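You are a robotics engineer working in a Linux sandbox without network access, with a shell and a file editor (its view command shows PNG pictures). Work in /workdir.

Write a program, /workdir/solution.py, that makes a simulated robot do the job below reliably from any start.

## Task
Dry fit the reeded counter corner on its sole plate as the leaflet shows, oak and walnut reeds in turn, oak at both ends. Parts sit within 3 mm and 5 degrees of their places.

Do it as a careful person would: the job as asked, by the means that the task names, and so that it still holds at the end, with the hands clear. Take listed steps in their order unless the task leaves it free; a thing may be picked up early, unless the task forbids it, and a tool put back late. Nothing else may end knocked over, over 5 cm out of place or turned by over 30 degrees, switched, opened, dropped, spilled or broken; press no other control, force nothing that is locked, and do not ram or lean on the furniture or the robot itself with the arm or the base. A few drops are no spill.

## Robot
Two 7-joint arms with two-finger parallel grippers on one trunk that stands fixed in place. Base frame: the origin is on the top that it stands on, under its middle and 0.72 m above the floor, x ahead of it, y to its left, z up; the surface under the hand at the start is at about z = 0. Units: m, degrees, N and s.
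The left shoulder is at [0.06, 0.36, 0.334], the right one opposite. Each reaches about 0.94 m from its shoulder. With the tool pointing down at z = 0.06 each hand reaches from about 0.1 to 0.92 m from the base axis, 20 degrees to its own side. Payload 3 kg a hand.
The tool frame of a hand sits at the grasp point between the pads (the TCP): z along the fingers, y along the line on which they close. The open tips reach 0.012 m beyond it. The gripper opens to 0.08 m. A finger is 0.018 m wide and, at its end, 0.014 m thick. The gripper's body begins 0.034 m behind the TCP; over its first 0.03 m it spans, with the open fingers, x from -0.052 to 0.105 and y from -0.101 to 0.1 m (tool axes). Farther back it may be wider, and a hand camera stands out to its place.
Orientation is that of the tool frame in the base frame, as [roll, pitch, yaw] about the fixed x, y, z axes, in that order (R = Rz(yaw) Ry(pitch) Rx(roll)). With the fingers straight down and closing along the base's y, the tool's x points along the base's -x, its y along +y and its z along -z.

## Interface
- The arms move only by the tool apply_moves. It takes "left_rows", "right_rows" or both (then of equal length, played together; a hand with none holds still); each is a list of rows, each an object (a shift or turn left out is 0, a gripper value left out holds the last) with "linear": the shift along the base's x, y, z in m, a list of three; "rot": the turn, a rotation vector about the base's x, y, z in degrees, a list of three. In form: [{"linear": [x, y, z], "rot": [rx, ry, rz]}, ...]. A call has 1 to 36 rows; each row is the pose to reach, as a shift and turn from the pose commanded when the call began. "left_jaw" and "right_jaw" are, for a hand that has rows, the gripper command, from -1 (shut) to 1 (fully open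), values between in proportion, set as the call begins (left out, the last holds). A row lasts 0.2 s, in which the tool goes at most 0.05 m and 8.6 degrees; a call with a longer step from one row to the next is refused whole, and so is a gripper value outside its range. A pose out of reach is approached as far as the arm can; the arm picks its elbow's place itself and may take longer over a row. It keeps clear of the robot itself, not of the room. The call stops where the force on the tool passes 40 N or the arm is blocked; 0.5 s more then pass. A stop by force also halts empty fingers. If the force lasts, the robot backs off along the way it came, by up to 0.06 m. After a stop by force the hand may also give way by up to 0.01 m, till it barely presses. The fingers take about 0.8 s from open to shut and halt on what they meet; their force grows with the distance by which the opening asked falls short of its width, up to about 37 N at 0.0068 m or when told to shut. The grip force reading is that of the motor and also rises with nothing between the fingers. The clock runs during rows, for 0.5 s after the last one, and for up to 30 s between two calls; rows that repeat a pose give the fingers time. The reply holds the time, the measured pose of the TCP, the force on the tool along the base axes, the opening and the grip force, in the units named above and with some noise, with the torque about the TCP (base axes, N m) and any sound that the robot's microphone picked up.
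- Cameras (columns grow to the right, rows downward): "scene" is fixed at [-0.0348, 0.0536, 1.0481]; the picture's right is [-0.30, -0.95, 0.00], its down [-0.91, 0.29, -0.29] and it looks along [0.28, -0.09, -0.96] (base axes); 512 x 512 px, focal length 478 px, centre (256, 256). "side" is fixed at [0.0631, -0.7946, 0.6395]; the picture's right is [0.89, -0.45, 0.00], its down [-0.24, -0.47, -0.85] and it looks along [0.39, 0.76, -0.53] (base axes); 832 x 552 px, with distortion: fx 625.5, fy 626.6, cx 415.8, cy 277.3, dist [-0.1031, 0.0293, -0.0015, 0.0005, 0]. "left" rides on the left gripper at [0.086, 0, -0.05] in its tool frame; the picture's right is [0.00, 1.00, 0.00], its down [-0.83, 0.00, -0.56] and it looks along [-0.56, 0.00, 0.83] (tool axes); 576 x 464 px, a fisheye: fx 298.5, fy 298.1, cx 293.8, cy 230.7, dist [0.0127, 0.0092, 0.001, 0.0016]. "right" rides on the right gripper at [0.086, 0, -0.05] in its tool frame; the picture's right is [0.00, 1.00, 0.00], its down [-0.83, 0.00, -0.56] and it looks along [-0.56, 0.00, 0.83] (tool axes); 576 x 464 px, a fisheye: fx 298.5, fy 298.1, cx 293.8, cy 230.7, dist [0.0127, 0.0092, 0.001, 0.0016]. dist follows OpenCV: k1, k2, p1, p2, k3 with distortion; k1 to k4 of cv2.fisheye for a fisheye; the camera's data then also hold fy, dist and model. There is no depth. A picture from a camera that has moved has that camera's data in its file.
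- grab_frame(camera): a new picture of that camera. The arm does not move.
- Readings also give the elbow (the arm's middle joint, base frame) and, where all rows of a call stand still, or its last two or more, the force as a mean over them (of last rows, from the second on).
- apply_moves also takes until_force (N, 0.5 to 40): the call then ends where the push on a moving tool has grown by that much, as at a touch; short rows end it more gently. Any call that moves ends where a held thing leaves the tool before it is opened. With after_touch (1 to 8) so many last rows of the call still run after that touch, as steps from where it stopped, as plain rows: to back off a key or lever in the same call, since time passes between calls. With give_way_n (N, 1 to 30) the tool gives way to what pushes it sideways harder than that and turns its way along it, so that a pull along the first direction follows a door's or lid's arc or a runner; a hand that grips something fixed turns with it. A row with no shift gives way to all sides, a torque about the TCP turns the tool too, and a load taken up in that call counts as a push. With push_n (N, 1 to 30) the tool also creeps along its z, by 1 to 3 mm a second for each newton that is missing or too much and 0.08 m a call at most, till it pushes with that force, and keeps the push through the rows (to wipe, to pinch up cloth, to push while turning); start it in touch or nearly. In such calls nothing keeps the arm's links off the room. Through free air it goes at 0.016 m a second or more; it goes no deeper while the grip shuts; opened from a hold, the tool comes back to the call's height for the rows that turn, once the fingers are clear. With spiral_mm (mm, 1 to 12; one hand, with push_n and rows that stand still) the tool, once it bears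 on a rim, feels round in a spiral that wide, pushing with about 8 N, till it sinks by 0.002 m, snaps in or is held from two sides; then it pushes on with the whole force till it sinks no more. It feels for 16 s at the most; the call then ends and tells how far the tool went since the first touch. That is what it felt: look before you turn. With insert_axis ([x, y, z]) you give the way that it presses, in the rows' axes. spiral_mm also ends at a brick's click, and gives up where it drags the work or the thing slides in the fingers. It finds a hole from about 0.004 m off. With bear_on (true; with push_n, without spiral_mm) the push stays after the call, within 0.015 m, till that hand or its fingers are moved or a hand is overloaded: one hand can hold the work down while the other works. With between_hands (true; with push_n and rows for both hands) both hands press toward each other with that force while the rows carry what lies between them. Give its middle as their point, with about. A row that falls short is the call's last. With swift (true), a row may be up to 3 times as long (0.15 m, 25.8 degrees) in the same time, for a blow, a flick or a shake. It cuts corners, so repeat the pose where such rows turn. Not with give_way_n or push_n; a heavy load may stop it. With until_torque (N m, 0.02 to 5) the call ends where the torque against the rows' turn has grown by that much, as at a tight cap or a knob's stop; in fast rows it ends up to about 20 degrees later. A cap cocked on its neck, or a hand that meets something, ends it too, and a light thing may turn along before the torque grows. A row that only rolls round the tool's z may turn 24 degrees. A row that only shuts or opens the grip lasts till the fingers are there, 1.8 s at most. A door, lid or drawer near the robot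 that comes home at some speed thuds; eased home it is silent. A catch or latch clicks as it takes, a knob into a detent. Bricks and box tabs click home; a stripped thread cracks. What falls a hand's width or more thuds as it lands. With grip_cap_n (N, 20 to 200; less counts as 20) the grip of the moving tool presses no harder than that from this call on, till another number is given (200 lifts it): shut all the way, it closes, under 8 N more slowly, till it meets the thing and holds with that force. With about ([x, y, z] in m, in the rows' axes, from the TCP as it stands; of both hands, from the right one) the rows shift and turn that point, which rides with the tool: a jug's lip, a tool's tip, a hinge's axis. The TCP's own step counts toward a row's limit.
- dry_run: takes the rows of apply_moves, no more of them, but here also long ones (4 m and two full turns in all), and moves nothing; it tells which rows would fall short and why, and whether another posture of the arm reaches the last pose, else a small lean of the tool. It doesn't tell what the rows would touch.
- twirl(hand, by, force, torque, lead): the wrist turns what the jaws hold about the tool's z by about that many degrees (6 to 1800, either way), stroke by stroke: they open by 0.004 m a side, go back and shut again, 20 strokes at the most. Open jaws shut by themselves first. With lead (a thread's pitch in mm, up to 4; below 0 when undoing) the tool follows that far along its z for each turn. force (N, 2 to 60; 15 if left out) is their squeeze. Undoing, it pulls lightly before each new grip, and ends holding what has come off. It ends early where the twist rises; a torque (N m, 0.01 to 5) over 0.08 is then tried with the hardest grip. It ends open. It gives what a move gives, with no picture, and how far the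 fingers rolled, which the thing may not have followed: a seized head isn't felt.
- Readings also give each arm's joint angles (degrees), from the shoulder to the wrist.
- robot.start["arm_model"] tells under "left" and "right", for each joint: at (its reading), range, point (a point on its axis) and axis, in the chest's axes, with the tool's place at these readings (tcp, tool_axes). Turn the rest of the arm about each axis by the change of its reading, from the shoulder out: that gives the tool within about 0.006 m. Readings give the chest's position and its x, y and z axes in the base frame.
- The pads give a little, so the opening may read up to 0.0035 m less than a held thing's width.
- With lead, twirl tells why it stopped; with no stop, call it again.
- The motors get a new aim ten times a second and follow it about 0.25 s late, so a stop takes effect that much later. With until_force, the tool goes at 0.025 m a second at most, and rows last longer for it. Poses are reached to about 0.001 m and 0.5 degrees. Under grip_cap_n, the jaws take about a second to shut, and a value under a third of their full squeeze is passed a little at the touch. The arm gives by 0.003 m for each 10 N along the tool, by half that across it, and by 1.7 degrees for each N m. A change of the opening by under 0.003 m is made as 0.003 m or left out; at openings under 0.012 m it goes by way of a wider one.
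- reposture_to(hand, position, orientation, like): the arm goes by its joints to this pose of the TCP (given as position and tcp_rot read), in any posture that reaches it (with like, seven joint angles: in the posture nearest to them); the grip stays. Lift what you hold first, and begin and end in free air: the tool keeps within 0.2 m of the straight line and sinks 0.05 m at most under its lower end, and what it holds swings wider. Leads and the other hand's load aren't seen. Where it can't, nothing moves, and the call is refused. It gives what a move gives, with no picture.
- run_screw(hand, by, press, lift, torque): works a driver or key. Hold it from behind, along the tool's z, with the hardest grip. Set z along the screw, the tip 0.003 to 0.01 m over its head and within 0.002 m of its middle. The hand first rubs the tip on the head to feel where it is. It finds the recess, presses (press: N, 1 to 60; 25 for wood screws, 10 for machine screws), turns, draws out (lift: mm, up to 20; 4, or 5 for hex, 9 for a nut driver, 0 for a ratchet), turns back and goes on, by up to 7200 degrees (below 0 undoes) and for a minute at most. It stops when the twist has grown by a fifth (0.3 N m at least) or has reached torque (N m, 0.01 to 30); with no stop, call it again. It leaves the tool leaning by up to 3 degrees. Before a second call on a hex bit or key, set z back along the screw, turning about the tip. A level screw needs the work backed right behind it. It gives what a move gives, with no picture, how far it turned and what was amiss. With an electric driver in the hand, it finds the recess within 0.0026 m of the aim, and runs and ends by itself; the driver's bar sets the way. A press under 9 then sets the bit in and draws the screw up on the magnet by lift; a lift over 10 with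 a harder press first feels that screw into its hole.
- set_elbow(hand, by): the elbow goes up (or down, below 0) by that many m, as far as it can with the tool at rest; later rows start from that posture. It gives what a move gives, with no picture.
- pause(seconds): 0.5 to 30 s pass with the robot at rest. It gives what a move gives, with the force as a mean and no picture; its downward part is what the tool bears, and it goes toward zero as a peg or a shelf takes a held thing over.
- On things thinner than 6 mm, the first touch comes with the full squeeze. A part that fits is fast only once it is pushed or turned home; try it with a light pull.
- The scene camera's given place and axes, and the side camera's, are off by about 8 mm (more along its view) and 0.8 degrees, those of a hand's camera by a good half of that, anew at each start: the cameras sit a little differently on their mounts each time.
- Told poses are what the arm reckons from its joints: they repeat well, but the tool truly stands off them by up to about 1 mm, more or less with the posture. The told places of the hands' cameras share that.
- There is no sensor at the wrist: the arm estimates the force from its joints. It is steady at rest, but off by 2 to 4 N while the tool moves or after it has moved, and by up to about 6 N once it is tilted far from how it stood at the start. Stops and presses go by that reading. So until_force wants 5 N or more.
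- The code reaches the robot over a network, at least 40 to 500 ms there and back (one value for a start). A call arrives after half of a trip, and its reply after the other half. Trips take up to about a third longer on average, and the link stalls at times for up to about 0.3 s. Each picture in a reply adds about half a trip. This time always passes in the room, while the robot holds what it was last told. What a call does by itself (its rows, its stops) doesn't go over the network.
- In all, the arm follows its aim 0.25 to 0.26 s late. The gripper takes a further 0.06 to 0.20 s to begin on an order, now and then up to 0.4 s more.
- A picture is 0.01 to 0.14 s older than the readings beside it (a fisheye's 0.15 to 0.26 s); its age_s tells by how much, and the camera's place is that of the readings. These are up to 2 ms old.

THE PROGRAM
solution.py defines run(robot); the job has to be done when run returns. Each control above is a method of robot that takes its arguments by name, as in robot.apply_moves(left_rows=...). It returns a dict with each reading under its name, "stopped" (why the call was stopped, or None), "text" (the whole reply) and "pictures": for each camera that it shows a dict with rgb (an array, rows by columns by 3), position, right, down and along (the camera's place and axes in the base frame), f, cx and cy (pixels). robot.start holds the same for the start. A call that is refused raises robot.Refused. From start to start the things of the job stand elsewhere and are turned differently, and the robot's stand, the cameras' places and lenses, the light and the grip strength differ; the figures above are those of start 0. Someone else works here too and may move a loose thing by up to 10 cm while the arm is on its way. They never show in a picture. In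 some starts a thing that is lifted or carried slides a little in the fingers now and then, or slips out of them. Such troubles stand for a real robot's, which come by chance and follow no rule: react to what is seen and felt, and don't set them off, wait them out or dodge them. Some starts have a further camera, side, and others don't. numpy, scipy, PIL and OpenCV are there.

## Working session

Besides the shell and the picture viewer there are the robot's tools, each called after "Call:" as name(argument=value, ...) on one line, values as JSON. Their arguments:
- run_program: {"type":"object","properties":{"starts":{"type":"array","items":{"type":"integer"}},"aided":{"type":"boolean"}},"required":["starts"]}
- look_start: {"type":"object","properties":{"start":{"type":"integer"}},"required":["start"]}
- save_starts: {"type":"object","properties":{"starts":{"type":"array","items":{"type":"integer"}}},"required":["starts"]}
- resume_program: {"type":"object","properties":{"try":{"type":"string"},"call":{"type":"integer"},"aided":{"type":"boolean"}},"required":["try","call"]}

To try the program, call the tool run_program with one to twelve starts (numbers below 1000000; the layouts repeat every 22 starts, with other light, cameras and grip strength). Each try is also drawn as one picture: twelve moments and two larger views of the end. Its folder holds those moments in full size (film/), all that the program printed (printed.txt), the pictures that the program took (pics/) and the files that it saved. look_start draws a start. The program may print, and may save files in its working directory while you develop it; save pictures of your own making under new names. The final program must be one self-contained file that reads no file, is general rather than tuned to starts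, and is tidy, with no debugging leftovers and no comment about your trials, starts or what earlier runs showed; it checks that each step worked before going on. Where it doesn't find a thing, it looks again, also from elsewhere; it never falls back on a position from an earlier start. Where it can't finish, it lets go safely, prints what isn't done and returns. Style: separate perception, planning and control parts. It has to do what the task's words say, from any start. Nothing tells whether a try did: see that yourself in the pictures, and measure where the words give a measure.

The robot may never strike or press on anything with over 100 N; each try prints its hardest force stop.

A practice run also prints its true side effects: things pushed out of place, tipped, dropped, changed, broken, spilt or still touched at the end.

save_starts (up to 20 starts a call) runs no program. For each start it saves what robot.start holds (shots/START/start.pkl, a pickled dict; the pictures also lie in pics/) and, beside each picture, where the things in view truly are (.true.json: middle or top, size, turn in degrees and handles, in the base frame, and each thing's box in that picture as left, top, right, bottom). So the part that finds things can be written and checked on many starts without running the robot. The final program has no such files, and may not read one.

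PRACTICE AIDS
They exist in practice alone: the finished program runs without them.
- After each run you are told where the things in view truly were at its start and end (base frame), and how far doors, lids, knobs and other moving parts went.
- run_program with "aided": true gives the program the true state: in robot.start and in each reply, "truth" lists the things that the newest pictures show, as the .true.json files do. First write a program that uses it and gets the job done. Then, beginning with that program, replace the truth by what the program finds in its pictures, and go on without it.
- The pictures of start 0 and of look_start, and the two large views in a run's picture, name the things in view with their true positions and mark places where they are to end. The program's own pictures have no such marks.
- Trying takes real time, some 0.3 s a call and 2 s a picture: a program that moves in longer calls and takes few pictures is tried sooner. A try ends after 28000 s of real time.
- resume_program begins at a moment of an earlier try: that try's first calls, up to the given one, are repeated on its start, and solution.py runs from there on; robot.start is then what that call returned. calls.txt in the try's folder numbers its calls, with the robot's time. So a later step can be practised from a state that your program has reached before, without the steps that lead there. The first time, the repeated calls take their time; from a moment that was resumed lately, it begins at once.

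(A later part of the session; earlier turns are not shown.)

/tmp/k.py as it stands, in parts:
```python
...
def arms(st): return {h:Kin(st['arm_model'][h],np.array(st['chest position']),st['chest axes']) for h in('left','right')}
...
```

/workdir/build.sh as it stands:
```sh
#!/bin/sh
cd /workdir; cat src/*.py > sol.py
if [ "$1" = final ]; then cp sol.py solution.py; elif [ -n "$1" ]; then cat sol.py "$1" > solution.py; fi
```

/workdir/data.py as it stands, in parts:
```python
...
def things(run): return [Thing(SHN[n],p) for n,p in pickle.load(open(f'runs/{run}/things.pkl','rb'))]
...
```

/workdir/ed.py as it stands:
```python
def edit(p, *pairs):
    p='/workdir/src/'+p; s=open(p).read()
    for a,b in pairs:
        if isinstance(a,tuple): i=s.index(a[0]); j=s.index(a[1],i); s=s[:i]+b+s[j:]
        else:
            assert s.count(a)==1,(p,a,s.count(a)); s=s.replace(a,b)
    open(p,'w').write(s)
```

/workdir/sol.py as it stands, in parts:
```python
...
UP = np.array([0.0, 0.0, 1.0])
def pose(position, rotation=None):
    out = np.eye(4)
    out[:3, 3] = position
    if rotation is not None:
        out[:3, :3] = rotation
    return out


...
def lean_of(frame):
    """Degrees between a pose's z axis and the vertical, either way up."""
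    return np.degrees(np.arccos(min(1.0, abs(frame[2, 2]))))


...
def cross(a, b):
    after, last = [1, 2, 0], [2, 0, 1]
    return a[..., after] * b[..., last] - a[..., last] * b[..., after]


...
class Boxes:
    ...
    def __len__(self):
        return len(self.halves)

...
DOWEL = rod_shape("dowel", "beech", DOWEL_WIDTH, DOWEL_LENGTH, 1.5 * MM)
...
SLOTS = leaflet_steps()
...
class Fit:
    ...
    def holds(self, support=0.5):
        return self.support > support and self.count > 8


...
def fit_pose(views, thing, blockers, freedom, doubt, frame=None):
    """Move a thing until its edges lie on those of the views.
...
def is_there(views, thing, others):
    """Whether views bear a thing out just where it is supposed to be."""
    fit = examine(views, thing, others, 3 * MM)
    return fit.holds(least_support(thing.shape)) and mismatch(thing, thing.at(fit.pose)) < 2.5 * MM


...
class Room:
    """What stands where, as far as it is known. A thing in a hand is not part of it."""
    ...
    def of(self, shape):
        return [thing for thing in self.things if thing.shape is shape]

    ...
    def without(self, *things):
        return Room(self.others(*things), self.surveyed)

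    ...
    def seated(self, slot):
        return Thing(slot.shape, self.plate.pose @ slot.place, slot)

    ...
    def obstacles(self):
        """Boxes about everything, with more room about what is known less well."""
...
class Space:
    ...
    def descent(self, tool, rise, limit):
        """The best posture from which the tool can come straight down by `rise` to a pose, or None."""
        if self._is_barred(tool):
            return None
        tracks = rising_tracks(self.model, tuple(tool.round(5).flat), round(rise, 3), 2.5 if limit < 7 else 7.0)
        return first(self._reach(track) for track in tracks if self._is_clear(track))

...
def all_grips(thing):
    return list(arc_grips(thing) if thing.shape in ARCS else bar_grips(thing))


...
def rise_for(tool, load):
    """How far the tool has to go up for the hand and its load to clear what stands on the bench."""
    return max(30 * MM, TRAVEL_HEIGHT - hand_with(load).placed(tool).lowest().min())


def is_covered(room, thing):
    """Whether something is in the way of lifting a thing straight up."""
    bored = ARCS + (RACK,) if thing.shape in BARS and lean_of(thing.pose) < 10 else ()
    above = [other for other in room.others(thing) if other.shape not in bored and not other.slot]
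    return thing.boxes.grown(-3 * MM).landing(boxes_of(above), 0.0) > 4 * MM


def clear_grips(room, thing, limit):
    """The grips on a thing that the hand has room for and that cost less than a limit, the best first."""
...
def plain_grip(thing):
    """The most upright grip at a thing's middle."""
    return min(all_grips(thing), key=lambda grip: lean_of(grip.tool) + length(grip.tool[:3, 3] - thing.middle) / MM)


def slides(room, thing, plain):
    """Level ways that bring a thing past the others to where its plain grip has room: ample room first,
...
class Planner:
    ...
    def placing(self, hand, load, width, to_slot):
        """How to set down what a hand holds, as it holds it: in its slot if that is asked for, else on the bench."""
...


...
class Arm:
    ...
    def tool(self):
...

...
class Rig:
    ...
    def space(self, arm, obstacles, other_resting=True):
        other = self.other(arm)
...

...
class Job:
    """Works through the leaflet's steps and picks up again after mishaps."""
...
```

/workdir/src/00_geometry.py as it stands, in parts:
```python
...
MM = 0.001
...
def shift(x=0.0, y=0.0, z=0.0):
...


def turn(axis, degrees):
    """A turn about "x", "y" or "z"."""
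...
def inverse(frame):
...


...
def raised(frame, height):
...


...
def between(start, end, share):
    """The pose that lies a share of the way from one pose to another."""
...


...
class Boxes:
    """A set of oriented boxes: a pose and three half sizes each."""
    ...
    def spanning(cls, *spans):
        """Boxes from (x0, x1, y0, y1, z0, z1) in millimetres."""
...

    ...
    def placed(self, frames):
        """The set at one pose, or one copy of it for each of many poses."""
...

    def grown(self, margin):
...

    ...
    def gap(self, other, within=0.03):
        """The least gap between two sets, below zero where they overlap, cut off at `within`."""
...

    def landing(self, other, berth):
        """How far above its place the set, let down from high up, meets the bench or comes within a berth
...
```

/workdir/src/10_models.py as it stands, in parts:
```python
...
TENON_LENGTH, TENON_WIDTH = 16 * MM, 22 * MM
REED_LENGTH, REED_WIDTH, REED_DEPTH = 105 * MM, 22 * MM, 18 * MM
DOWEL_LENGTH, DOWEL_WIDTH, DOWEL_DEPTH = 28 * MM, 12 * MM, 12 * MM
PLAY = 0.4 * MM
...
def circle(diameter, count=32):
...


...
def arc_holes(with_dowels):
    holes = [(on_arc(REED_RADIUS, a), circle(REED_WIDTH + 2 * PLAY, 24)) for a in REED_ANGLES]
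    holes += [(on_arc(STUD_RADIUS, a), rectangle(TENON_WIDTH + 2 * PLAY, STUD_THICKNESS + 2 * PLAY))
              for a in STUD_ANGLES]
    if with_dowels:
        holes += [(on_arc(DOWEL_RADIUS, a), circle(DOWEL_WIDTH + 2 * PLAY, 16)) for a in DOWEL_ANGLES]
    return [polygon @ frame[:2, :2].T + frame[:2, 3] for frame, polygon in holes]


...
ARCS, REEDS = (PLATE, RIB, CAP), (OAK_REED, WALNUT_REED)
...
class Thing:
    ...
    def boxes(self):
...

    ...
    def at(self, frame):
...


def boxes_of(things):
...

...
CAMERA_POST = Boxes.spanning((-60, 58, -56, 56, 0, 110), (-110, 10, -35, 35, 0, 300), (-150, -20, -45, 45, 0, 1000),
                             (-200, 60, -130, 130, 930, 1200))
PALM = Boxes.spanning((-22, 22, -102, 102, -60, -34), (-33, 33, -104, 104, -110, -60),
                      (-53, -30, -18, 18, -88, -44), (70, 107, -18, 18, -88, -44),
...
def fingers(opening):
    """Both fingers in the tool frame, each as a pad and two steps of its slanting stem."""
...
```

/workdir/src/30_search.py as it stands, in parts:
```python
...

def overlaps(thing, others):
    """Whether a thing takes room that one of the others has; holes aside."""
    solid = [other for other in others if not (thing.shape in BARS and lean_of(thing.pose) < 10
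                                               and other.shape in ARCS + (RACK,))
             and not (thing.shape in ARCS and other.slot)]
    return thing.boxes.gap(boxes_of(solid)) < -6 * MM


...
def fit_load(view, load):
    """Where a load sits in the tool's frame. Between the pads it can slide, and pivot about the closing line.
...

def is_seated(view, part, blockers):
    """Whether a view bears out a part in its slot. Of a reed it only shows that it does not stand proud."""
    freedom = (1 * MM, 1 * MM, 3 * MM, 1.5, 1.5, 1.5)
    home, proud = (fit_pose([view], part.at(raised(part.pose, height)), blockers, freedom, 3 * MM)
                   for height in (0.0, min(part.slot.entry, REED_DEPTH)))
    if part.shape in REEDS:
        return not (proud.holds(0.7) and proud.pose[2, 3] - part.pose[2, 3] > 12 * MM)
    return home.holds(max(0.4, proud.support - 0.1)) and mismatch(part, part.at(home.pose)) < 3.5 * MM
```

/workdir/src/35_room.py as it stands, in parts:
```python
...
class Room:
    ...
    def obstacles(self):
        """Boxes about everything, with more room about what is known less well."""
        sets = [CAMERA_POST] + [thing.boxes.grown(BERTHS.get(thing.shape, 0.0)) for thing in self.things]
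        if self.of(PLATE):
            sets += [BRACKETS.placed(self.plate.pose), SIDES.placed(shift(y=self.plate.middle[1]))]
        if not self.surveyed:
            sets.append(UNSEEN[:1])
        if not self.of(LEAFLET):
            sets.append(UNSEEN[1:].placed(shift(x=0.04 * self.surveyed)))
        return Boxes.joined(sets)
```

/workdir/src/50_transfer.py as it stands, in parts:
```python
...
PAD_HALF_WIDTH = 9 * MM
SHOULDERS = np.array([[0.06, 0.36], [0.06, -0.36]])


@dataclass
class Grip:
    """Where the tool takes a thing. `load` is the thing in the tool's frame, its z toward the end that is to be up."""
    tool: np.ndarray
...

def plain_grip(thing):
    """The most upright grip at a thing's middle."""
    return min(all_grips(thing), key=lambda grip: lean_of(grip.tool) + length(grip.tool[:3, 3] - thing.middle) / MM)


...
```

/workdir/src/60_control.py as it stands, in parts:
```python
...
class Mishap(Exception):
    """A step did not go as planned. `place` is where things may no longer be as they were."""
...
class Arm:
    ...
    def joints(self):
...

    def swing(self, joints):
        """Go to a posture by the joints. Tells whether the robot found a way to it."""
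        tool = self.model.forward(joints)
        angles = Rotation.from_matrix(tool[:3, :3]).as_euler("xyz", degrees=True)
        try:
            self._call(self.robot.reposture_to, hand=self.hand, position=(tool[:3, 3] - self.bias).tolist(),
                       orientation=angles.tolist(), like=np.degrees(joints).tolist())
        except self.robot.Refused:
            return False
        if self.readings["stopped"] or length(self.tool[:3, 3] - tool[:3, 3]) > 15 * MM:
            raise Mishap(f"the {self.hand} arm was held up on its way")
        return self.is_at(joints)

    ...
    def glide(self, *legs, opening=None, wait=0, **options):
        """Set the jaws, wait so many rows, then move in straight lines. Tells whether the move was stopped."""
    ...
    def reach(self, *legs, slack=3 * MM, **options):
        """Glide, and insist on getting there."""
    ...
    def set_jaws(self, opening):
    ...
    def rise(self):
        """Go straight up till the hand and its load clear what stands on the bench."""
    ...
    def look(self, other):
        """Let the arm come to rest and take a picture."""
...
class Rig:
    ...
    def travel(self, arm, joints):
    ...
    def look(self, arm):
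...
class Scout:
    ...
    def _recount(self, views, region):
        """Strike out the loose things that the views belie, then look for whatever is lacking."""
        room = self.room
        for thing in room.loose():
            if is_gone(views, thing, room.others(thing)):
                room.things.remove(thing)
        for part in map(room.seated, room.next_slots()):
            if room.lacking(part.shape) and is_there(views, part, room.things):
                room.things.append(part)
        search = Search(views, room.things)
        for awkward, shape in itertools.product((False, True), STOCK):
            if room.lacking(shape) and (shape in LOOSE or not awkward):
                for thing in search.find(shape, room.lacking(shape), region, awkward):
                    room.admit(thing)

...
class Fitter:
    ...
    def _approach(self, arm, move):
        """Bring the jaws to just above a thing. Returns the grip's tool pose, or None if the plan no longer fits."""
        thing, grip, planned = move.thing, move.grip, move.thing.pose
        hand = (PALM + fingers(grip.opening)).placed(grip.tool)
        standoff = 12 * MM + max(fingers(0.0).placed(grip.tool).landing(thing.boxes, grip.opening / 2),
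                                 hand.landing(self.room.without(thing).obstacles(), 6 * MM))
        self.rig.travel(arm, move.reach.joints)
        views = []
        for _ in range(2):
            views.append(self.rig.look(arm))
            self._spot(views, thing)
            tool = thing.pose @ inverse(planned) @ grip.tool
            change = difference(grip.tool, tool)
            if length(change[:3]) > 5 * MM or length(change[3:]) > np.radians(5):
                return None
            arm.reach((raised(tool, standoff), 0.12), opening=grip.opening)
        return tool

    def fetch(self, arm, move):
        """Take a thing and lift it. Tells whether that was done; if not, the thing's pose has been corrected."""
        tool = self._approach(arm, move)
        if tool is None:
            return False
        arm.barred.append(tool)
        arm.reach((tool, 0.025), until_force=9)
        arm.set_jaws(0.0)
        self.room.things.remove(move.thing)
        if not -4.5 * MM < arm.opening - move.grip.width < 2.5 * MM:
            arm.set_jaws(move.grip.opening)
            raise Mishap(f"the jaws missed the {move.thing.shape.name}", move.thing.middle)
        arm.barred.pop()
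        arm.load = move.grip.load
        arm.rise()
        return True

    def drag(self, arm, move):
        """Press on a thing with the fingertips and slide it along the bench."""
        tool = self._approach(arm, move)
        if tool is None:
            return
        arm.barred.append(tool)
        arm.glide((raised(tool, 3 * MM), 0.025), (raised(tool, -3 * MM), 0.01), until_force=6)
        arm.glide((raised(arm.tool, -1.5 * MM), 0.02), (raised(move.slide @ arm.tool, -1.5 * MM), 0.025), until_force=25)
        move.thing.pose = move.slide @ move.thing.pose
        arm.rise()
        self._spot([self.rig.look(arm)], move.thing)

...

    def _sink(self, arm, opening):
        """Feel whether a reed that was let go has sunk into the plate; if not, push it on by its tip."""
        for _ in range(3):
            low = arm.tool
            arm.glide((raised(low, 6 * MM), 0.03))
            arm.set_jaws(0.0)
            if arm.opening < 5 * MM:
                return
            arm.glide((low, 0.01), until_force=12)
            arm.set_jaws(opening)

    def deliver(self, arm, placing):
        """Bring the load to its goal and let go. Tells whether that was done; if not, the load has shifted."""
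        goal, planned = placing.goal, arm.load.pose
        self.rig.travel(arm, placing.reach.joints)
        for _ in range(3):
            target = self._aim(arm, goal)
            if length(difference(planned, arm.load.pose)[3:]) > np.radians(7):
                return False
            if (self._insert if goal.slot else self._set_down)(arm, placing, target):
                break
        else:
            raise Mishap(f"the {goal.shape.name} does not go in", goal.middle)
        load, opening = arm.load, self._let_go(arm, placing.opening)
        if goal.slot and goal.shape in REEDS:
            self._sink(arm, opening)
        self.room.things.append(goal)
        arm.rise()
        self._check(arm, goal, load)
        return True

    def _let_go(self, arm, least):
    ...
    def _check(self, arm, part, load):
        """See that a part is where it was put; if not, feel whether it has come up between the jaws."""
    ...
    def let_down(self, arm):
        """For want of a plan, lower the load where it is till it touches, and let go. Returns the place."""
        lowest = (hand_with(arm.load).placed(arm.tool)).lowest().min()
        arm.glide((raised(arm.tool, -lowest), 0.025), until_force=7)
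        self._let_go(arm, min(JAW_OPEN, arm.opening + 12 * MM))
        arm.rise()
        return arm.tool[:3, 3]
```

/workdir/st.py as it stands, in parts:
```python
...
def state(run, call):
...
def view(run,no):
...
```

```bash
cd /workdir && cat > t25.py <<'E'
from st import *
np.set_printoptions(suppress=True, precision=1, linewidth=200)
job=state('017_start4',577); room=job.room; P=job.planner; rig=job.rig
for t in room.things:
    if not t.slot: print(t.shape.name,t.middle*1e3,round(lean_of(t.pose)))
th=room.of(DOWEL); th=[t for t in th if not t.slot][0]
print(th.pose[:3,2], is_covered(room,th))
G=list(clear_grips(room,th,15)); print(len(all_grips(th)),len(G))
for g in G: 
    print(round(g.cost,1),round(lean_of(g.tool)),g.tool[:3,3]*1e3,g.opening,[ (lambda r: r and round(r.cost,1))(rig.space(a,room.without(th).obstacles()).descent(g.tool,rise_for(g.tool,g.load),15)) for a in rig.arms.values()])
print(list(itertools.islice(slides(room,th,plain_grip(th)),3)).__len__())
job=state('017_start2',196); a=job.arm
print(job.planner.placing('right',a.load,a.opening,True), job.planner.placing('right',a.load,0.058,True))
E
python3 t25.py | cut -c1-200
```

```text
sole plate [285.9 149.5  12. ] 0
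leaflet [644.9 183.6 133.4] 0
carton [ 656.7 -289.9   35. ] 0
carton [656.5 578.8  35. ] 0
rack [456.2 394.6  13. ] 0
rack [ 436.1 -115.7   13. ] 0
cap [ 210.5 -154.8   11. ] 0
dowel [381.3 168.9   6.7] 90
[ 0.1 -1.   0. ] False
48 0
0
None Placing(goal=Thing(shape=Shape(name='top rib', material='plywood', edges=array([[[ 0.1, -0.1,  0. ],
        [ 0.7,  0.7,  0. ],
        [ 0. ,  0. ,  1. ],
        [ 0.7, -0.7,  0. ]],

       [[ 0.1, -0.1,  0. ],
        [ 0.7,  0.7,  0. ],
        [ 0. ,  0. ,  1. ],
        [ 0.7, -0.7,  0. ]],

       [[ 0.1, -0.1,  0. ],
        [ 0.7,  0.7,  0. ],
        [ 0. ,  0. ,  1. ],
        [ 0.7, -0.7,  0. ]],

       ...,

       [[ 0.1,  0.1,  0. ],
        [ 0.5,  0.8,  0. ],
        [ 0. ,  0. ,  1. ],
        [ 0.8, -0.5,  0. ]],

       [[ 0.1,  0.1,  0. ],
        [ 0.8,  0.6,  0. ],
        [ 0. ,  0. ,  1. ],
        [ 0.6, -0.8,  0. ]],

       [[ 0.1,  0.1,  0. ],
        [ 1. ,  0.2,  0. ],
        [ 0. ,  0. ,  1. ],
        [ 0.2, -1. ,  0. ]]], shape=(594, 4, 3)), rims=array([ True,  True,  True,  True,  True,  True,  True,  True,  True,  True,  True,  True,  True,  True,  True,  True,  True,  True,  True,  True
        True,  True,  True,  True,  True,  True,  True,  True,  True,  True,  True,  True,  True,  True,  True,  True,  True,  True,  True,  True,  True,  True,  True,  True,  True,  True,  True,
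        True,  True,  True,  True,  True,  True,  True,  True,  True,  True,  True,  True,  True,  True,  True,  True,  True,  True,  True,  True,  True,  True,  True,  True,  True,  True,  True,
        True,  True,  True,  True,  True,  True,  True,  True,  True,  True,  True,  True,  True,  True,  True,  True,  True,  True,  True,  True,  True,  True,  True,  True,  True,  True,  True,
        True,  True,  True,  True,  True,  True,  True,  True,  True,  True,  True,  True,  True,  True,  True,  True,  True,  True,  True,  True,  True,  True,  True,  True,  True,  True,  True,
        True,  True,  True,  True,  True,  True,  True,  True,  True,  True,  True,  True,  True,  True,  True,  True,  True,  True,  True,  True,  True,  True,  True,  True,  True,  True,  True,
        True,  True,  True,  True,  True,  True,  True,  True,  True,  True,  True,  True,  True,  True,  True,  True,  True,  True,  True,  True,  True,  True,  True,  True,  True,  True,  True,
        True,  True,  True,  True,  True,  True,  True,  True,  True,  True,  True,  True,  True,  True,  True,  True,  True,  True,  True,  True,  True,  True,  True,  True,  True,  True,  True,
        True,  True,  True,  True,  True,  True,  True,  True,  True,  True,  True,  True,  True,  True,  True,  True,  True,  True,  True,  True,  True,  True,  True,  True,  True,  True,  True,
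        True,  True,  True,  True,  True,  True,  True,  True,  True,  True,  True,  True,  True,  True,  True,  True,  True,  True,  True,  True,  True,  True,  True,  True,  True,  True,  True,
        True,  True,  True,  True,  True,  True,  True,  True,  True,  True,  True,  True,  True,  True,  True,  True,  True,  True,  True,  True,  True,  True,  True,  True,  True,  True,  True,
        True,  True,  True,  True,  True,  True,  True,  True,  True,  True,  True,  True,  True,  True,  True,  True,  True,  True,  True,  True,  True,  True,  True,  True,  True,  True,  True,
        True,  True,  True,  True,  True,  True,  True,  True,  True,  True,  True,  True,  True,  True,  True,  True,  True,  True,  True,  True,  True,  True,  True,  True,  True,  True,  True,
        True,  True,  True,  True,  True,  True,  True,  True,  True,  True,  True,  True,  True,  True,  True,  True,  True,  True,  True,  True,  True,  True,  True,  True,  True,  True,  True,
        True,  True,  True,  True,  True,  True,  True,  True,  True,  True,  True,  True,  True,  True,  True,  True,  True,  True,  True,  True,  True,  True,  True,  True,  True,  True,  True,
        True,  True,  True,  True,  True,  True,  True,  True,  True,  True,  True,  True,  True,  True,  True,  True,  True,  True,  True,  True,  True,  True,  True,  True,  True,  True,  True,
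        True,  True,  True,  True,  True,  True,  True,  True,  True,  True,  True,  True,  True,  True,  True,  True,  True,  True,  True,  True,  True,  True,  True,  True,  True,  True,  True,
        True,  True,  True,  True,  True,  True,  True,  True,  True,  True,  True,  True,  True,  True,  True,  True,  True,  True,  True,  True,  True,  True,  True,  True,  True,  True,  True,
        True,  True,  True,  True,  True,  True,  True,  True,  True,  True,  True,  True,  True,  True,  True,  True,  True,  True,  True,  True,  True,  True,  True,  True,  True,  True,  True,
        True,  True,  True,  True,  True,  True,  True,  True,  True,  True,  True,  True,  True,  True,  True,  True,  True,  True,  True,  True,  True,  True,  True,  True,  True,  True,  True,
        True,  True,  True,  True,  True,  True,  True,  True,  True,  True,  True,  True,  True,  True,  True,  True,  True,  True,  True,  True,  True,  True,  True,  True,  True,  True,  True,
        True,  True,  True,  True,  True,  True,  True,  True,  True,  True,  True,  True,  True,  True,  True,  True,  True,  True,  True,  True,  True,  True,  True,  True,  True,  True,  True]), bo
       [ 0.1, -0. ,  0. ],
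       [ 0.1, -0. ,  0. ],
       [ 0.1,  0. ,  0. ],
       [ 0.1, -0.1,  0. ],
       [ 0.1,  0.1,  0. ],
       [ 0.1, -0.1,  0. ],
       [ 0.1,  0.1,  0. ],
       [ 0.2,  0. ,  0. ],
       [ 0.2, -0. ,  0. ],
       [ 0.2, -0. ,  0. ],
       [ 0.2,  0. ,  0. ],
       [ 0.1, -0.1,  0. ],
       [ 0.1,  0.1,  0. ],
       [ 0.1, -0.1,  0. ],
       [ 0.1,  0.1,  0. ]]), halo=array([[ 0.1, -0.1,  0. ],
       [ 0.1, -0.1,  0. ],
       [ 0.1, -0. ,  0. ],
       [ 0.1, -0. ,  0. ],
       [ 0.1,  0. ,  0. ],
       [ 0.1,  0. ,  0. ],
       [ 0.1,  0.1,  0. ],
       [ 0.1,  0.1,  0. ],
       [ 0.2, -0.1,  0. ],
       [ 0.2, -0.1,  0. ],
       [ 0.2, -0.1,  0. ],
       [ 0.2, -0. ,  0. ],
       [ 0.2,  0. ,  0. ],
       [ 0.2,  0.1,  0. ],
       [ 0.2,  0.1,  0. ],
       [ 0.2,  0.1,  0. ],
       [ 0.1, -0.1,  0. ],
       [ 0.1,  0.1,  0. ],
       [ 0.1, -0.1,  0. ],
       [ 0.1,  0.1,  0. ],
       [ 0.1, -0.1,  0. ],
       [ 0.1,  0.1,  0. ]]), spacing=0.003, bright=True, round=False, size=(0.057999999999999996, 0.057999999999999996, 0.018000000000000002)), pose=array([[-1. , -0. ,  0. ,  0.4],
       [ 0. , -1. , -0. ,  0.1],
       [ 0. , -0. ,  1. ,  0.1],
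       [ 0. ,  0. ,  0. ,  1. ]]), slot=Slot(shape=Shape(name='top rib', material='plywood', edges=array([[[ 0.1, -0.1,  0. ],
        [ 0.7,  0.7,  0. ],
        [ 0. ,  0. ,  1. ],
        [ 0.7, -0.7,  0. ]],

       [[ 0.1, -0.1,  0. ],
        [ 0.7,  0.7,  0. ],
        [ 0. ,  0. ,  1. ],
        [ 0.7, -0.7,  0. ]],

       [[ 0.1, -0.1,  0. ],
        [ 0.7,  0.7,  0. ],
        [ 0. ,  0. ,  1. ],
        [ 0.7, -0.7,  0. ]],

       ...,

       [[ 0.1,  0.1,  0. ],
        [ 0.5,  0.8,  0. ],
        [ 0. ,  0. ,  1. ],
        [ 0.8, -0.5,  0. ]],

       [[ 0.1,  0.1,  0. ],
        [ 0.8,  0.6,  0. ],
        [ 0. ,  0. ,  1. ],
        [ 0.6, -0.8,  0. ]],

       [[ 0.1,  0.1,  0. ],
        [ 1. ,  0.2,  0. ],
        [ 0. ,  0. ,  1. ],
        [ 0.2, -1. ,  0. ]]], shape=(594, 4, 3)), rims=array([ True,  True,  True,  True,  True,  True,  True,  True,  True,  True,  True,  True,  True,  True,  True,  True,  True,  True,  True,  True
        True,  True,  True,  True,  True,  True,  True,  True,  True,  True,  True,  True,  True,  True,  True,  True,  True,  True,  True,  True,  True,  True,  True,  True,  True,  True,  True,
        True,  True,  True,  True,  True,  True,  True,  True,  True,  True,  True,  True,  True,  True,  True,  True,  True,  True,  True,  True,  True,  True,  True,  True,  True,  True,  True,
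        True,  True,  True,  True,  True,  True,  True,  True,  True,  True,  True,  True,  True,  True,  True,  True,  True,  True,  True,  True,  True,  True,  True,  True,  True,  True,  True,
        True,  True,  True,  True,  True,  True,  True,  True,  True,  True,  True,  True,  True,  True,  True,  True,  True,  True,  True,  True,  True,  True,  True,  True,  True,  True,  True,
        True,  True,  True,  True,  True,  True,  True,  True,  True,  True,  True,  True,  True,  True,  True,  True,  True,  True,  True,  True,  True,  True,  True,  True,  True,  True,  True,
        True,  True,  True,  True,  True,  True,  True,  True,  True,  True,  True,  True,  True,  True,  True,  True,  True,  True,  True,  True,  True,  True,  True,  True,  True,  True,  True,
        True,  True,  True,  True,  True,  True,  True,  True,  True,  True,  True,  True,  True,  True,  True,  True,  True,  True,  True,  True,  True,  True,  True,  True,  True,  True,  True,
        True,  True,  True,  True,  True,  True,  True,  True,  True,  True,  True,  True,  True,  True,  True,  True,  True,  True,  True,  True,  True,  True,  True,  True,  True,  True,  True,
        True,  True,  True,  True,  True,  True,  True,  True,  True,  True,  True,  True,  True,  True,  True,  True,  True,  True,  True,  True,  True,  True,  True,  True,  True,  True,  True,
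        True,  True,  True,  True,  True,  True,  True,  True,  True,  True,  True,  True,  True,  True,  True,  True,  True,  True,  True,  True,  True,  True,  True,  True,  True,  True,  True,
        True,  True,  True,  True,  True,  True,  True,  True,  True,  True,  True,  True,  True,  True,  True,  True,  True,  True,  True,  True,  True,  True,  True,  True,  True,  True,  True,
        True,  True,  True,  True,  True,  True,  True,  True,  True,  True,  True,  True,  True,  True,  True,  True,  True,  True,  True,  True,  True,  True,  True,  True,  True,  True,  True,
        True,  True,  True,  True,  True,  True,  True,  True,  True,  True,  True,  True,  True,  True,  True,  True,  True,  True,  True,  True,  True,  True,  True,  True,  True,  True,  True,
        True,  True,  True,  True,  True,  True,  True,  True,  True,  True,  True,  True,  True,  True,  True,  True,  True,  True,  True,  True,  True,  True,  True,  True,  True,  True,  True,
        True,  True,  True,  True,  True,  True,  True,  True,  True,  True,  True,  True,  True,  True,  True,  True,  True,  True,  True,  True,  True,  True,  True,  True,  True,  True,  True,
        True,  True,  True,  True,  True,  True,  True,  True,  True,  True,  True,  True,  True,  True,  True,  True,  True,  True,  True,  True,  True,  True,  True,  True,  True,  True,  True,
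        True,  True,  True,  True,  True,  True,  True,  True,  True,  True,  True,  True,  True,  True,  True,  True,  True,  True,  True,  True,  True,  True,  True,  True,  True,  True,  True,
        True,  True,  True,  True,  True,  True,  True,  True,  True,  True,  True,  True,  True,  True,  True,  True,  True,  True,  True,  True,  True,  True,  True,  True,  True,  True,  True,
        True,  True,  True,  True,  True,  True,  True,  True,  True,  True,  True,  True,  True,  True,  True,  True,  True,  True,  True,  True,  True,  True,  True,  True,  True,  True,  True,
        True,  True,  True,  True,  True,  True,  True,  True,  True,  True,  True,  True,  True,  True,  True,  True,  True,  True,  True,  True,  True,  True,  True,  True,  True,  True,  True,
        True,  True,  True,  True,  True,  True,  True,  True,  True,  True,  True,  True,  True,  True,  True,  True,  True,  True,  True,  True,  True,  True,  True,  True,  True,  True,  True]), bo
       [ 0.1, -0. ,  0. ],
       [ 0.1, -0. ,  0. ],
       [ 0.1,  0. ,  0. ],
       [ 0.1, -0.1,  0. ],
       [ 0.1,  0.1,  0. ],
       [ 0.1, -0.1,  0. ],
       [ 0.1,  0.1,  0. ],
       [ 0.2,  0. ,  0. ],
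       [ 0.2, -0. ,  0. ],
       [ 0.2, -0. ,  0. ],
       [ 0.2,  0. ,  0. ],
       [ 0.1, -0.1,  0. ],
       [ 0.1,  0.1,  0. ],
       [ 0.1, -0.1,  0. ],
       [ 0.1,  0.1,  0. ]]), halo=array([[ 0.1, -0.1,  0. ],
       [ 0.1, -0.1,  0. ],
       [ 0.1, -0. ,  0. ],
       [ 0.1, -0. ,  0. ],
       [ 0.1,  0. ,  0. ],
       [ 0.1,  0. ,  0. ],
       [ 0.1,  0.1,  0. ],
       [ 0.1,  0.1,  0. ],
       [ 0.2, -0.1,  0. ],
       [ 0.2, -0.1,  0. ],
       [ 0.2, -0.1,  0. ],
       [ 0.2, -0. ,  0. ],
       [ 0.2,  0. ,  0. ],
       [ 0.2,  0.1,  0. ],
       [ 0.2,  0.1,  0. ],
       [ 0.2,  0.1,  0. ],
       [ 0.1, -0.1,  0. ],
       [ 0.1,  0.1,  0. ],
       [ 0.1, -0.1,  0. ],
       [ 0.1,  0.1,  0. ],
       [ 0.1, -0.1,  0. ],
       [ 0.1,  0.1,  0. ]]), spacing=0.003, bright=True, round=False, size=(0.057999999999999996, 0.057999999999999996, 0.018000000000000002)), place=array([[1. , 0. , 0. , 0. ],
       [0. , 1. , 0. , 0. ],
       [0. , 0. , 1. , 0.1],
       [0. , 0. , 0. , 1. ]]), entry=0.016, drop=0.005, guide=Shape(name='sole plate', material='plywood', edges=array([[[ 0.1, -0.1,  0. ],
        [ 0.7,  0.7,  0. ],
        [ 0. ,  0. ,  1. ],
        [ 0.7, -0.7,  0. ]],

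       [[ 0.1, -0.1,  0. ],
        [ 0.7,  0.7,  0. ],
        [ 0. ,  0. ,  1. ],
        [ 0.7, -0.7,  0. ]],

       [[ 0.1, -0.1,  0. ],
        [ 0.7,  0.7,  0. ],
        [ 0. ,  0. ,  1. ],
        [ 0.7, -0.7,  0. ]],

       ...,

       [[ 0.1,  0.1,  0. ],
        [ 0.8,  0.6,  0. ],
        [ 0. ,  0. ,  1. ],
        [ 0.6, -0.8,  0. ]],

       [[ 0.1,  0.1,  0. ],
        [ 0.8,  0.6,  0. ],
        [ 0. ,  0. ,  1. ],
        [ 0.6, -0.8,  0. ]],

       [[ 0.1,  0.1,  0. ],
        [ 0.8,  0.6,  0. ],
        [ 0. ,  0. ,  1. ],
        [ 0.6, -0.8,  0. ]]], shape=(546, 4, 3)), rims=array([ True,  True,  True,  True,  True,  True,  True,  True,  True,  True,  True,  True,  True,  True,  True,  True,  True,  True,  True,  True
        True,  True,  True,  True,  True,  True,  True,  True,  True,  True,  True,  True,  True,  True,  True,  True,  True,  True,  True,  True,  True,  True,  True,  True,  True,  True,  True,
        True,  True,  True,  True,  True,  True,  True,  True,  True,  True,  True,  True,  True,  True,  True,  True,  True,  True,  True,  True,  True,  True,  True,  True,  True,  True,  True,
        True,  True,  True,  True,  True,  True,  True,  True,  True,  True,  True,  True,  True,  True,  True,  True,  True,  True,  True,  True,  True,  True,  True,  True,  True,  True,  True,
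        True,  True,  True,  True,  True,  True,  True,  True,  True,  True,  True,  True,  True,  True,  True,  True,  True,  True,  True,  True,  True,  True,  True,  True,  True,  True,  True,
        True,  True,  True,  True,  True,  True,  True,  True,  True,  True,  True,  True,  True,  True,  True,  True,  True,  True,  True,  True,  True,  True,  True,  True,  True,  True,  True,
        True,  True,  True,  True,  True,  True,  True,  True,  True,  True,  True,  True,  True,  True,  True,  True,  True,  True,  True,  True,  True,  True,  True,  True,  True,  True,  True,
        True,  True,  True,  True,  True,  True,  True,  True,  True,  True,  True,  True,  True,  True,  True,  True,  True,  True,  True,  True,  True,  True,  True,  True,  True,  True,  True,
        True,  True,  True,  True,  True,  True,  True,  True,  True,  True,  True,  True,  True,  True,  True,  True,  True,  True,  True,  True,  True,  True,  True,  True,  True,  True,  True,
        True,  True,  True,  True,  True,  True,  True,  True,  True,  True,  True,  True,  True,  True,  True,  True,  True,  True,  True,  True,  True,  True,  True,  True,  True,  True,  True,
        True,  True,  True,  True,  True,  True,  True,  True,  True,  True,  True,  True,  True,  True,  True,  True,  True,  True,  True,  True,  True,  True,  True,  True,  True,  True,  True,
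        True,  True,  True,  True,  True,  True,  True,  True,  True,  True,  True,  True,  True,  True,  True,  True,  True,  True,  True,  True,  True,  True,  True,  True,  True,  True,  True,
        True,  True,  True,  True,  True,  True,  True,  True,  True,  True,  True,  True,  True,  True,  True,  True,  True,  True,  True,  True,  True,  True,  True,  True,  True,  True,  True,
        True,  True,  True,  True,  True,  True,  True,  True,  True,  True,  True,  True,  True,  True,  True,  True,  True,  True,  True,  True,  True,  True,  True,  True,  True,  True,  True,
        True,  True,  True,  True,  True,  True,  True,  True,  True,  True,  True,  True,  True,  True,  True,  True,  True,  True,  True,  True,  True,  True,  True,  True,  True,  True,  True,
        True,  True,  True,  True,  True,  True,  True,  True,  True,  True,  True,  True,  True,  True,  True,  True,  True,  True,  True,  True,  True,  True,  True,  True,  True,  True,  True,
        True,  True,  True,  True,  True,  True,  True,  True,  True,  True,  True,  True,  True,  True,  True,  True,  True,  True,  True,  True,  True,  True,  True,  True,  True,  True,  True,
        True,  True,  True,  True,  True,  True,  True,  True,  True,  True,  True,  True,  True,  True,  True,  True,  True,  True,  True,  True,  True,  True,  True,  True,  True,  True,  True,
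        True,  True,  True,  True,  True,  True,  True,  True,  True,  True,  True,  True,  True,  True,  True,  True,  True,  True,  True,  True,  True,  True,  True,  True,  True,  True,  True,
        True,  True,  True,  True,  True,  True,  True,  True,  True,  True,  True,  True,  True,  True,  True,  True,  True,  True,  True,  True,  True,  True,  True,  True,  True,  True,  True,
        True,  True,  True,  True,  True,  True]), boxes=<sol.Boxes object at 0x7fb3bba0c440>, skin=array([[ 0.1,  0. ,  0. ],
       [ 0.1, -0. ,  0. ],
       [ 0.1, -0. ,  0. ],
       [ 0.1,  0. ,  0. ],
       [ 0.1, -0.1,  0. ],
       [ 0.1,  0.1,  0. ],
       [ 0.1, -0.1,  0. ],
       [ 0.1,  0.1,  0. ],
       [ 0.2,  0. ,  0. ],
       [ 0.2, -0. ,  0. ],
       [ 0.2, -0. ,  0. ],
       [ 0.2,  0. ,  0. ],
       [ 0.1, -0.1,  0. ],
       [ 0.1,  0.1,  0. ],
       [ 0.1, -0.1,  0. ],
       [ 0.1,  0.1,  0. ]]), halo=array([[ 0.1, -0.1,  0. ],
       [ 0.1, -0.1,  0. ],
       [ 0.1, -0. ,  0. ],
       [ 0.1, -0. ,  0. ],
       [ 0.1,  0. ,  0. ],
       [ 0.1,  0. ,  0. ],
       [ 0.1,  0.1,  0. ],
       [ 0.1,  0.1,  0. ],
       [ 0.2, -0.1,  0. ],
       [ 0.2, -0.1,  0. ],
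       [ 0.2, -0.1,  0. ],
       [ 0.2, -0. ,  0. ],
       [ 0.2,  0. ,  0. ],
       [ 0.2,  0.1,  0. ],
       [ 0.2,  0.1,  0. ],
       [ 0.2,  0.1,  0. ],
       [ 0.1, -0.1,  0. ],
       [ 0.1,  0.1,  0. ],
       [ 0.1, -0.1,  0. ],
       [ 0.1,  0.1,  0. ],
       [ 0.1, -0.1,  0. ],
       [ 0.1,  0.1,  0. ]]), spacing=0.003, bright=True, round=False, size=(0.057999999999999996, 0.057999999999999996, 0.024)))), opening=0.07, reach=Reach(joints=array([ 1.1,  0. ,  0. ,  2.5, -0. ,
```

```bash
cd /workdir
python3 - <<'E'
from ed import edit
edit('10_models.py',
("REED_LENGTH, REED_WIDTH, REED_DEPTH = 105 * MM, 22 * MM, 18 * MM","REED_LENGTH, REED_WIDTH, REED_DEPTH, REED_BORE = 105 * MM, 21.6 * MM, 18 * MM, 22.8 * MM"),
("circle(REED_WIDTH + 2 * PLAY, 24)","circle(REED_BORE, 24)"),
("PALM = Boxes.spanning(","""SHOULDERS = np.array([[0.06, 0.36], [0.06, -0.36]])
# The arms' round feet and the trunk between them. They overhang the bench, so flat things can lie beneath.
FOOT = Boxes([turn("z", a) for a in range(0, 180, 20)], [(99 * MM, 17.5 * MM, 59 * MM)] * 9)
TRUNK = (FOOT.placed([shift(x, y, 89 * MM) for x, y in SHOULDERS])
         + Boxes.spanning((-100, 25, -360, 360, 30, 148)))
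PALM = Boxes.spanning("""))
edit('50_transfer.py',("SHOULDERS = np.array([[0.06, 0.36], [0.06, -0.36]])\n",""),
("def plain_grip(thing):",'''def sidestep(room, load, tool, width):
    """The nearest tool pose, on the same level, from which a load can rise past the robot's trunk."""
    obstacles, middle = room.obstacles(), pose(tool[:3, 3])
    options = sorted(itertools.product(np.arange(0, 0.08, 0.008), range(0, 360, 20), (0, 8, -8, 16, -16)),
                     key=lambda option: option[0] + abs(option[2]) / 500)
    for distance, bearing, angle in options:
        end = middle @ turn("z", bearing) @ shift(distance) @ turn("z", angle - bearing) @ inverse(middle) @ tool
        if load.boxes.placed(end).landing(TRUNK, 1 * MM) < 5 * MM:
            way = [between(tool, end, share) for share in (0.25, 0.5, 0.75, 1.0)]
            if not distance + abs(angle) or (load.boxes + PALM + fingers(width)).placed(way).gap(obstacles) > -1 * MM:
                return end
    return tool


def plain_grip(thing):'''))
edit('35_room.py',("sets = [CAMERA_POST] +","sets = [CAMERA_POST, TRUNK] +"))
edit('30_search.py',
(("def is_seated(view, part, blockers):","    return home.holds"),'''def is_seated(view, part, blockers):
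    """Whether a view shows a part down in its slot rather than perched on it."""
    freedom = (1 * MM, 1 * MM, 3 * MM, 1.5, 1.5, 1.5)
    home, proud = (fit_pose([view], part.at(raised(part.pose, height)), blockers, freedom, 3 * MM)
                   for height in (0.0, part.slot.entry))
'''),
("def overlaps(thing, others):",'''def as_it_stands(views, part, others):
    """A part that is in its slot, or else the loose reed whose top shows that its foot has missed the sole plate's hole."""
    proud = part.at(raised(part.pose, REED_DEPTH))
    blockers = boxes_of(others) + part.boxes.grown(3 * MM)
    if part.shape in REEDS and fit_pose(views, proud, blockers, (1.5 * MM,) * 3 + (1,) * 3, 3 * MM).holds(0.55):
        return proud
    return part


def overlaps(thing, others):'''))
edit('60_control.py',
("                room.things.append(part)\n","                room.things.append(as_it_stands(views, part, room.things))\n"),
("""        self.rig.travel(arm, move.reach.joints)
        views = []
        for _ in range(2):""","""        self.rig.travel(arm, move.reach.joints)
        views = []
        for _ in range(2):"""),
("""            arm.reach((raised(tool, standoff), 0.12), opening=grip.opening)
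        return tool
""","""            with arm.trying(grip.tool):
                arm.reach((raised(tool, standoff), 0.12), opening=grip.opening)
        return tool
"""),
(("        arm.barred.append(tool)\n        arm.reach((tool, 0.025), until_force=9)","    def drag("),'''        with arm.trying(tool):
            arm.reach((tool, 0.025), until_force=9)
            arm.set_jaws(0.0)
            self.room.things.remove(move.thing)
            if not -4.5 * MM < arm.opening - move.grip.width < 2.5 * MM:
                arm.set_jaws(move.grip.opening)
                raise Mishap(f"the jaws missed the {move.thing.shape.name}", move.thing.middle)
            arm.load = move.grip.load
        self._lift(arm)
        return True

    def _lift(self, arm):
        """Lift the load. An arc that has caught on something and tipped in the jaws is laid down again."""
        start, load = arm.tool, arm.load
        clear = sidestep(self.room, load, start, arm.opening)
        if not np.allclose(clear, start):
            arm.glide((raised(start, 3 * MM), 0.02), (raised(clear, 3 * MM), 0.025), until_force=12)
        arm.rise()
        if load.shape in ARCS and not fit_load(self.rig.look(arm), load).holds(0.55):
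            arm.barred.append(start)
            raise Mishap(f"the {load.shape.name} tipped in the hand", self.let_down(arm))

'''),
(("    def _sink(self, arm, opening):","    def deliver("),'''    def _sink(self, arm, reed, opening):
        """Feel whether a reed that was let go has sunk home. If not, push it on by its tip, or else keep hold of it."""
        low = arm.tool
        for pushes in range(3):
            arm.glide((raised(low, 6 * MM), 0.03))
            arm.set_jaws(0.0)
            if arm.opening < 5 * MM:
                return
            if pushes < 2:
                arm.glide((low, 0.01), until_force=12)
                arm.set_jaws(opening)
        arm.load = reed.at(inverse(arm.tool) @ raised(reed.pose, REED_DEPTH))
        raise Mishap(f"the {reed.shape.name} does not sink home")

'''),
("""        if goal.slot and goal.shape in REEDS:
            self._sink(arm, opening)
        self.room.things.append(goal)
        arm.rise()
        self._check(arm, goal, load)
        return True
""","""        felt = goal.slot and goal.shape in REEDS
        if felt:
            self._sink(arm, goal.at(target), opening)
        self.room.things.append(goal)
        arm.rise()
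        if not felt:
            self._check(arm, goal, load)
        return True
"""),
("""        arm.glide((raised(arm.tool, -lowest), 0.025), until_force=7)
        self._let_go""","""        low = raised(arm.tool, -lowest)
        for force in (7, 12, 12) if arm.load.shape in ARCS else (7,):
            arm.glide((low, 0.025), until_force=force)
        self._let_go"""),
("    def swing(self, joints):\n        \"\"\"Go to a posture by the joints.",'''    @contextmanager
    def trying(self, tool):
        """Keep the planner off a tool pose if what is tried there ends in a mishap."""
        self.barred.append(tool)
        yield
        self.barred.pop()

    def swing(self, joints):
        """Go to a posture by the joints.'''))
E
sed -n 1,25p src/00_geometry.py
```

```text
"""Dry fit the reeded counter corner on its sole plate.

The leaflet's order is kept: four studs, the top rib, five oak reeds, four
walnut reeds, three dowels, the cap.

The file has five parts: geometry, the models of the things and of the robot,
perception, planning and control. The job at the end ties them together.
Lengths are in metres; a pose is a 4 x 4 matrix in the base frame.
"""
import heapq
import itertools
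from dataclasses import dataclass, replace
from functools import lru_cache, partial

import cv2
import numpy as np
from scipy.ndimage import gaussian_filter1d, maximum_filter
from scipy.spatial.transform import Rotation

# =============================================================================
# Geometry
# =============================================================================

MM = 0.001
EYE = np.eye(4)
```

```bash
cd /workdir && python3 - <<'E'
from ed import edit
edit('00_geometry.py',("import itertools\n","import itertools\nfrom contextlib import contextmanager\n"))
edit('60_control.py',
(("    def _sink(self, arm, reed, opening):","    def deliver("),'''    def _sink(self, arm, opening):
        """Feel whether a reed that was let go has sunk home; if not, take its tip and feel for the hole below."""
        low = arm.tool
        for nudge in (0, 2, -2, 3.5, -3.5, 0):
            arm.glide((raised(low, 6 * MM), 0.03))
            arm.set_jaws(0.0)
            if arm.opening < 5 * MM:
                return True
            aside = pose(nudge * MM * cross(low[:3, 1], UP)) @ low
            arm.glide((raised(aside, 7 * MM), 0.02), (aside, 0.01), until_force=12)
            arm.set_jaws(opening)
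        return False

'''),
("""        if felt:
            self._sink(arm, goal.at(target), opening)
""","""        if felt and not self._sink(arm, opening):
            raise Mishap(f"the {goal.shape.name} does not sink home", goal.middle)
"""))
E
./build.sh && cat sol.py > solution.py && cat >> solution.py <<'E'

def run(robot):
    import pickle
    d=pickle.load(open('/workdir/runs/017_start4/state252.pkl','rb'))
    class R:
        start={**d['start'], **d['readings'], **{k:v for k,v in robot.start.items() if k!='arm_model'}}
        Refused=robot.Refused; pause=robot.pause; grab_frame=robot.grab_frame
        def apply_moves(**k):
            o=robot.apply_moves(**k); print(np.round(np.array(o['right_position'])*1e3,1),o['right_grip_width'],o['right_ft_force'],bool(o['stopped'])); return o
    job=Job(R); arm=job.rig.arms['right']
    print(job.fitter._sink(arm,0.061)); arm.rise(); robot.grab_frame(camera='right')
E
cat > t26.py <<'E'
from st import *
for run,nos,k in (('017_start4',(56,57,58,59),5),('017_start16',(81,82,83,84),10),('017_start4',(96,97,98,99),6),('017_start4',(96,97,98,99),11),('017_start4',(96,97,98,99),9)):
    V=[view(run,n) for n in nos]; room=Room(V[0].things,True); part=room.seated(SLOTS[k]); others=[t for t in room.things if t.slot is not SLOTS[k]]
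    proud=part.at(raised(part.pose,REED_DEPTH)); f=fit_pose(V,proud,boxes_of(others)+part.boxes.grown(3*MM),(1.5*MM,)*3+(1,)*3,3*MM)
    print(run,[v.tag for v in V][:1],k,round(f.support,2),round(f.count),is_there(V,part,others))
E
python3 t26.py
```

```text
017_start4 ['_view'] 5 0.94 89 True
017_start16 ['_view'] 10 0.22 81 True
017_start4 ['_approach'] 6 0.58 43 False
017_start4 ['_approach'] 11 0.63 39 False
017_start4 ['_approach'] 9 0.22 37 False
```

Call:
resume_program(try="017_start4", call=271, aided=true)

```text
start 4: the program ran to its end; ended at 572 s after 20 calls; force stops 0; side effects: none; picture: runs/023_start4/film.png
truly, at the start (base frame, m): curved top rib middle [0.267, 0.385, 0.009], turned -121.0 degrees; curved oak cap middle [0.206, -0.155, 0.011], turned 109.0 degrees; oak reed middle [0.432, 0.505, 0.059], turned -92.0 degrees; walnut reed middle [0.43, 0.451, 0.059], turned -92.0 degrees; oak reed middle [0.428, 0.397, 0.059], turned -92.0 degrees; walnut reed middle [0.487, 0.475, 0.059], turned -92.0 degrees; oak reed middle [0.485, 0.421, 0.059], turned -92.0 degrees; walnut reed middle [0.425, 0.343, 0.059], turned -92.0 degrees; oak reed middle [0.482, 0.368, 0.059], turned -92.0 degrees; walnut reed middle [0.48, 0.314, 0.059], turned -92.0 degrees; oak reed middle [0.423, 0.289, 0.059], turned -92.0 degrees; plywood stud middle [0.337, -0.021, 0.051], turned 141.0 degrees; plywood stud middle [0.338, 0.152, 0.051], turned -87.0 degrees; plywood stud middle [0.204, 0.05, 0.051], turned -25.0 degrees; plywood stud middle [0.462, -0.303, 0.051], turned 29.0 degrees; beech dowel middle [0.539, 0.183, 0.014], turned 107.0 degrees
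truly, at the end (base frame, m): curved top rib middle [0.289, 0.15, 0.103], turned -90.0 degrees; curved oak cap middle [0.206, -0.155, 0.011], turned 109.0 degrees; oak reed middle [0.432, 0.505, 0.059], turned -92.0 degrees; walnut reed middle [0.43, 0.451, 0.059], turned -92.0 degrees; oak reed middle [0.428, 0.397, 0.059], turned -92.0 degrees; walnut reed middle [0.487, 0.475, 0.059], turned -92.0 degrees; oak reed middle [0.485, 0.421, 0.059], turned -92.0 degrees; walnut reed middle [0.425, 0.343, 0.059], turned -92.0 degrees; oak reed middle [0.482, 0.368, 0.059], turned -92.0 degrees; walnut reed middle [0.48, 0.314, 0.059], turned -92.0 degrees; oak reed middle [0.295, 0.262, 0.059], turned -15.0 degrees; plywood stud middle [0.31, 0.061, 0.059], turned 126.0 degrees; plywood stud middle [0.31, 0.239, 0.059], turned 54.0 degrees; plywood stud middle [0.284, 0.182, 0.059], turned 78.0 degrees; plywood stud middle [0.285, 0.119, 0.059], turned 102.0 degrees; beech dowel middle [0.539, 0.183, 0.014], turned 107.0 degrees
[296.4 259.9 131. ] 0.0611 [-0.5, -0.3, -2.3] False
[296.4 259.9 130.8] 0.0205 [-0.3, -0.3, -2.4] False
[296.2 261.5 130.7] 0.0205 [-0.6, -0.8, -0.2] True
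[296.2 261.5 130.7] 0.0605 [-0.3, 0.6, -1.4] False
[296.7 260.7 130.9] 0.0605 [-0.3, 0.6, -1.1] False
[296.7 260.8 130.8] 0.0205 [-0.3, 0.6, -0.8] False
[295.4 262.1 130.4] 0.0205 [-1.1, 0.0, 7.1] False
[295.4 261.9 130.6] 0.0605 [0.1, 0.4, -2.1] False
[296.7 258.3 125.5] 0.0605 [0.7, 1.2, -2.6] False
[296.7 258.3 125.4] 0.0208 [0.6, 1.4, -2.6] False
[296.8 258.1 125.4] 0.0208 [0.2, 0.8, -2.6] False
[296.8 258.1 125.3] 0.0608 [0.5, 0.9, -2.7] False
[296.9 260.4 131.7] 0.0608 [0.5, 1.6, -2.9] False
[296.9 260.4 131.6] 0.0205 [0.7, 1.6, -2.8] False
[295.2 262.2 124.5] 0.0205 [-0.1, 0.4, -1.1] False
[295.2 262.5 124.6] 0.0605 [0.1, 0.8, -1.2] False
[296.6 259.7 131.4] 0.0605 [0.5, -0.1, -0.4] False
[296.5 259.7 131.2] 0.0 [0.6, -0.1, -0.3] False
True
[296.5 260.1 162.4] 0.0 [-1.5, -0.3, -1.6] False
```

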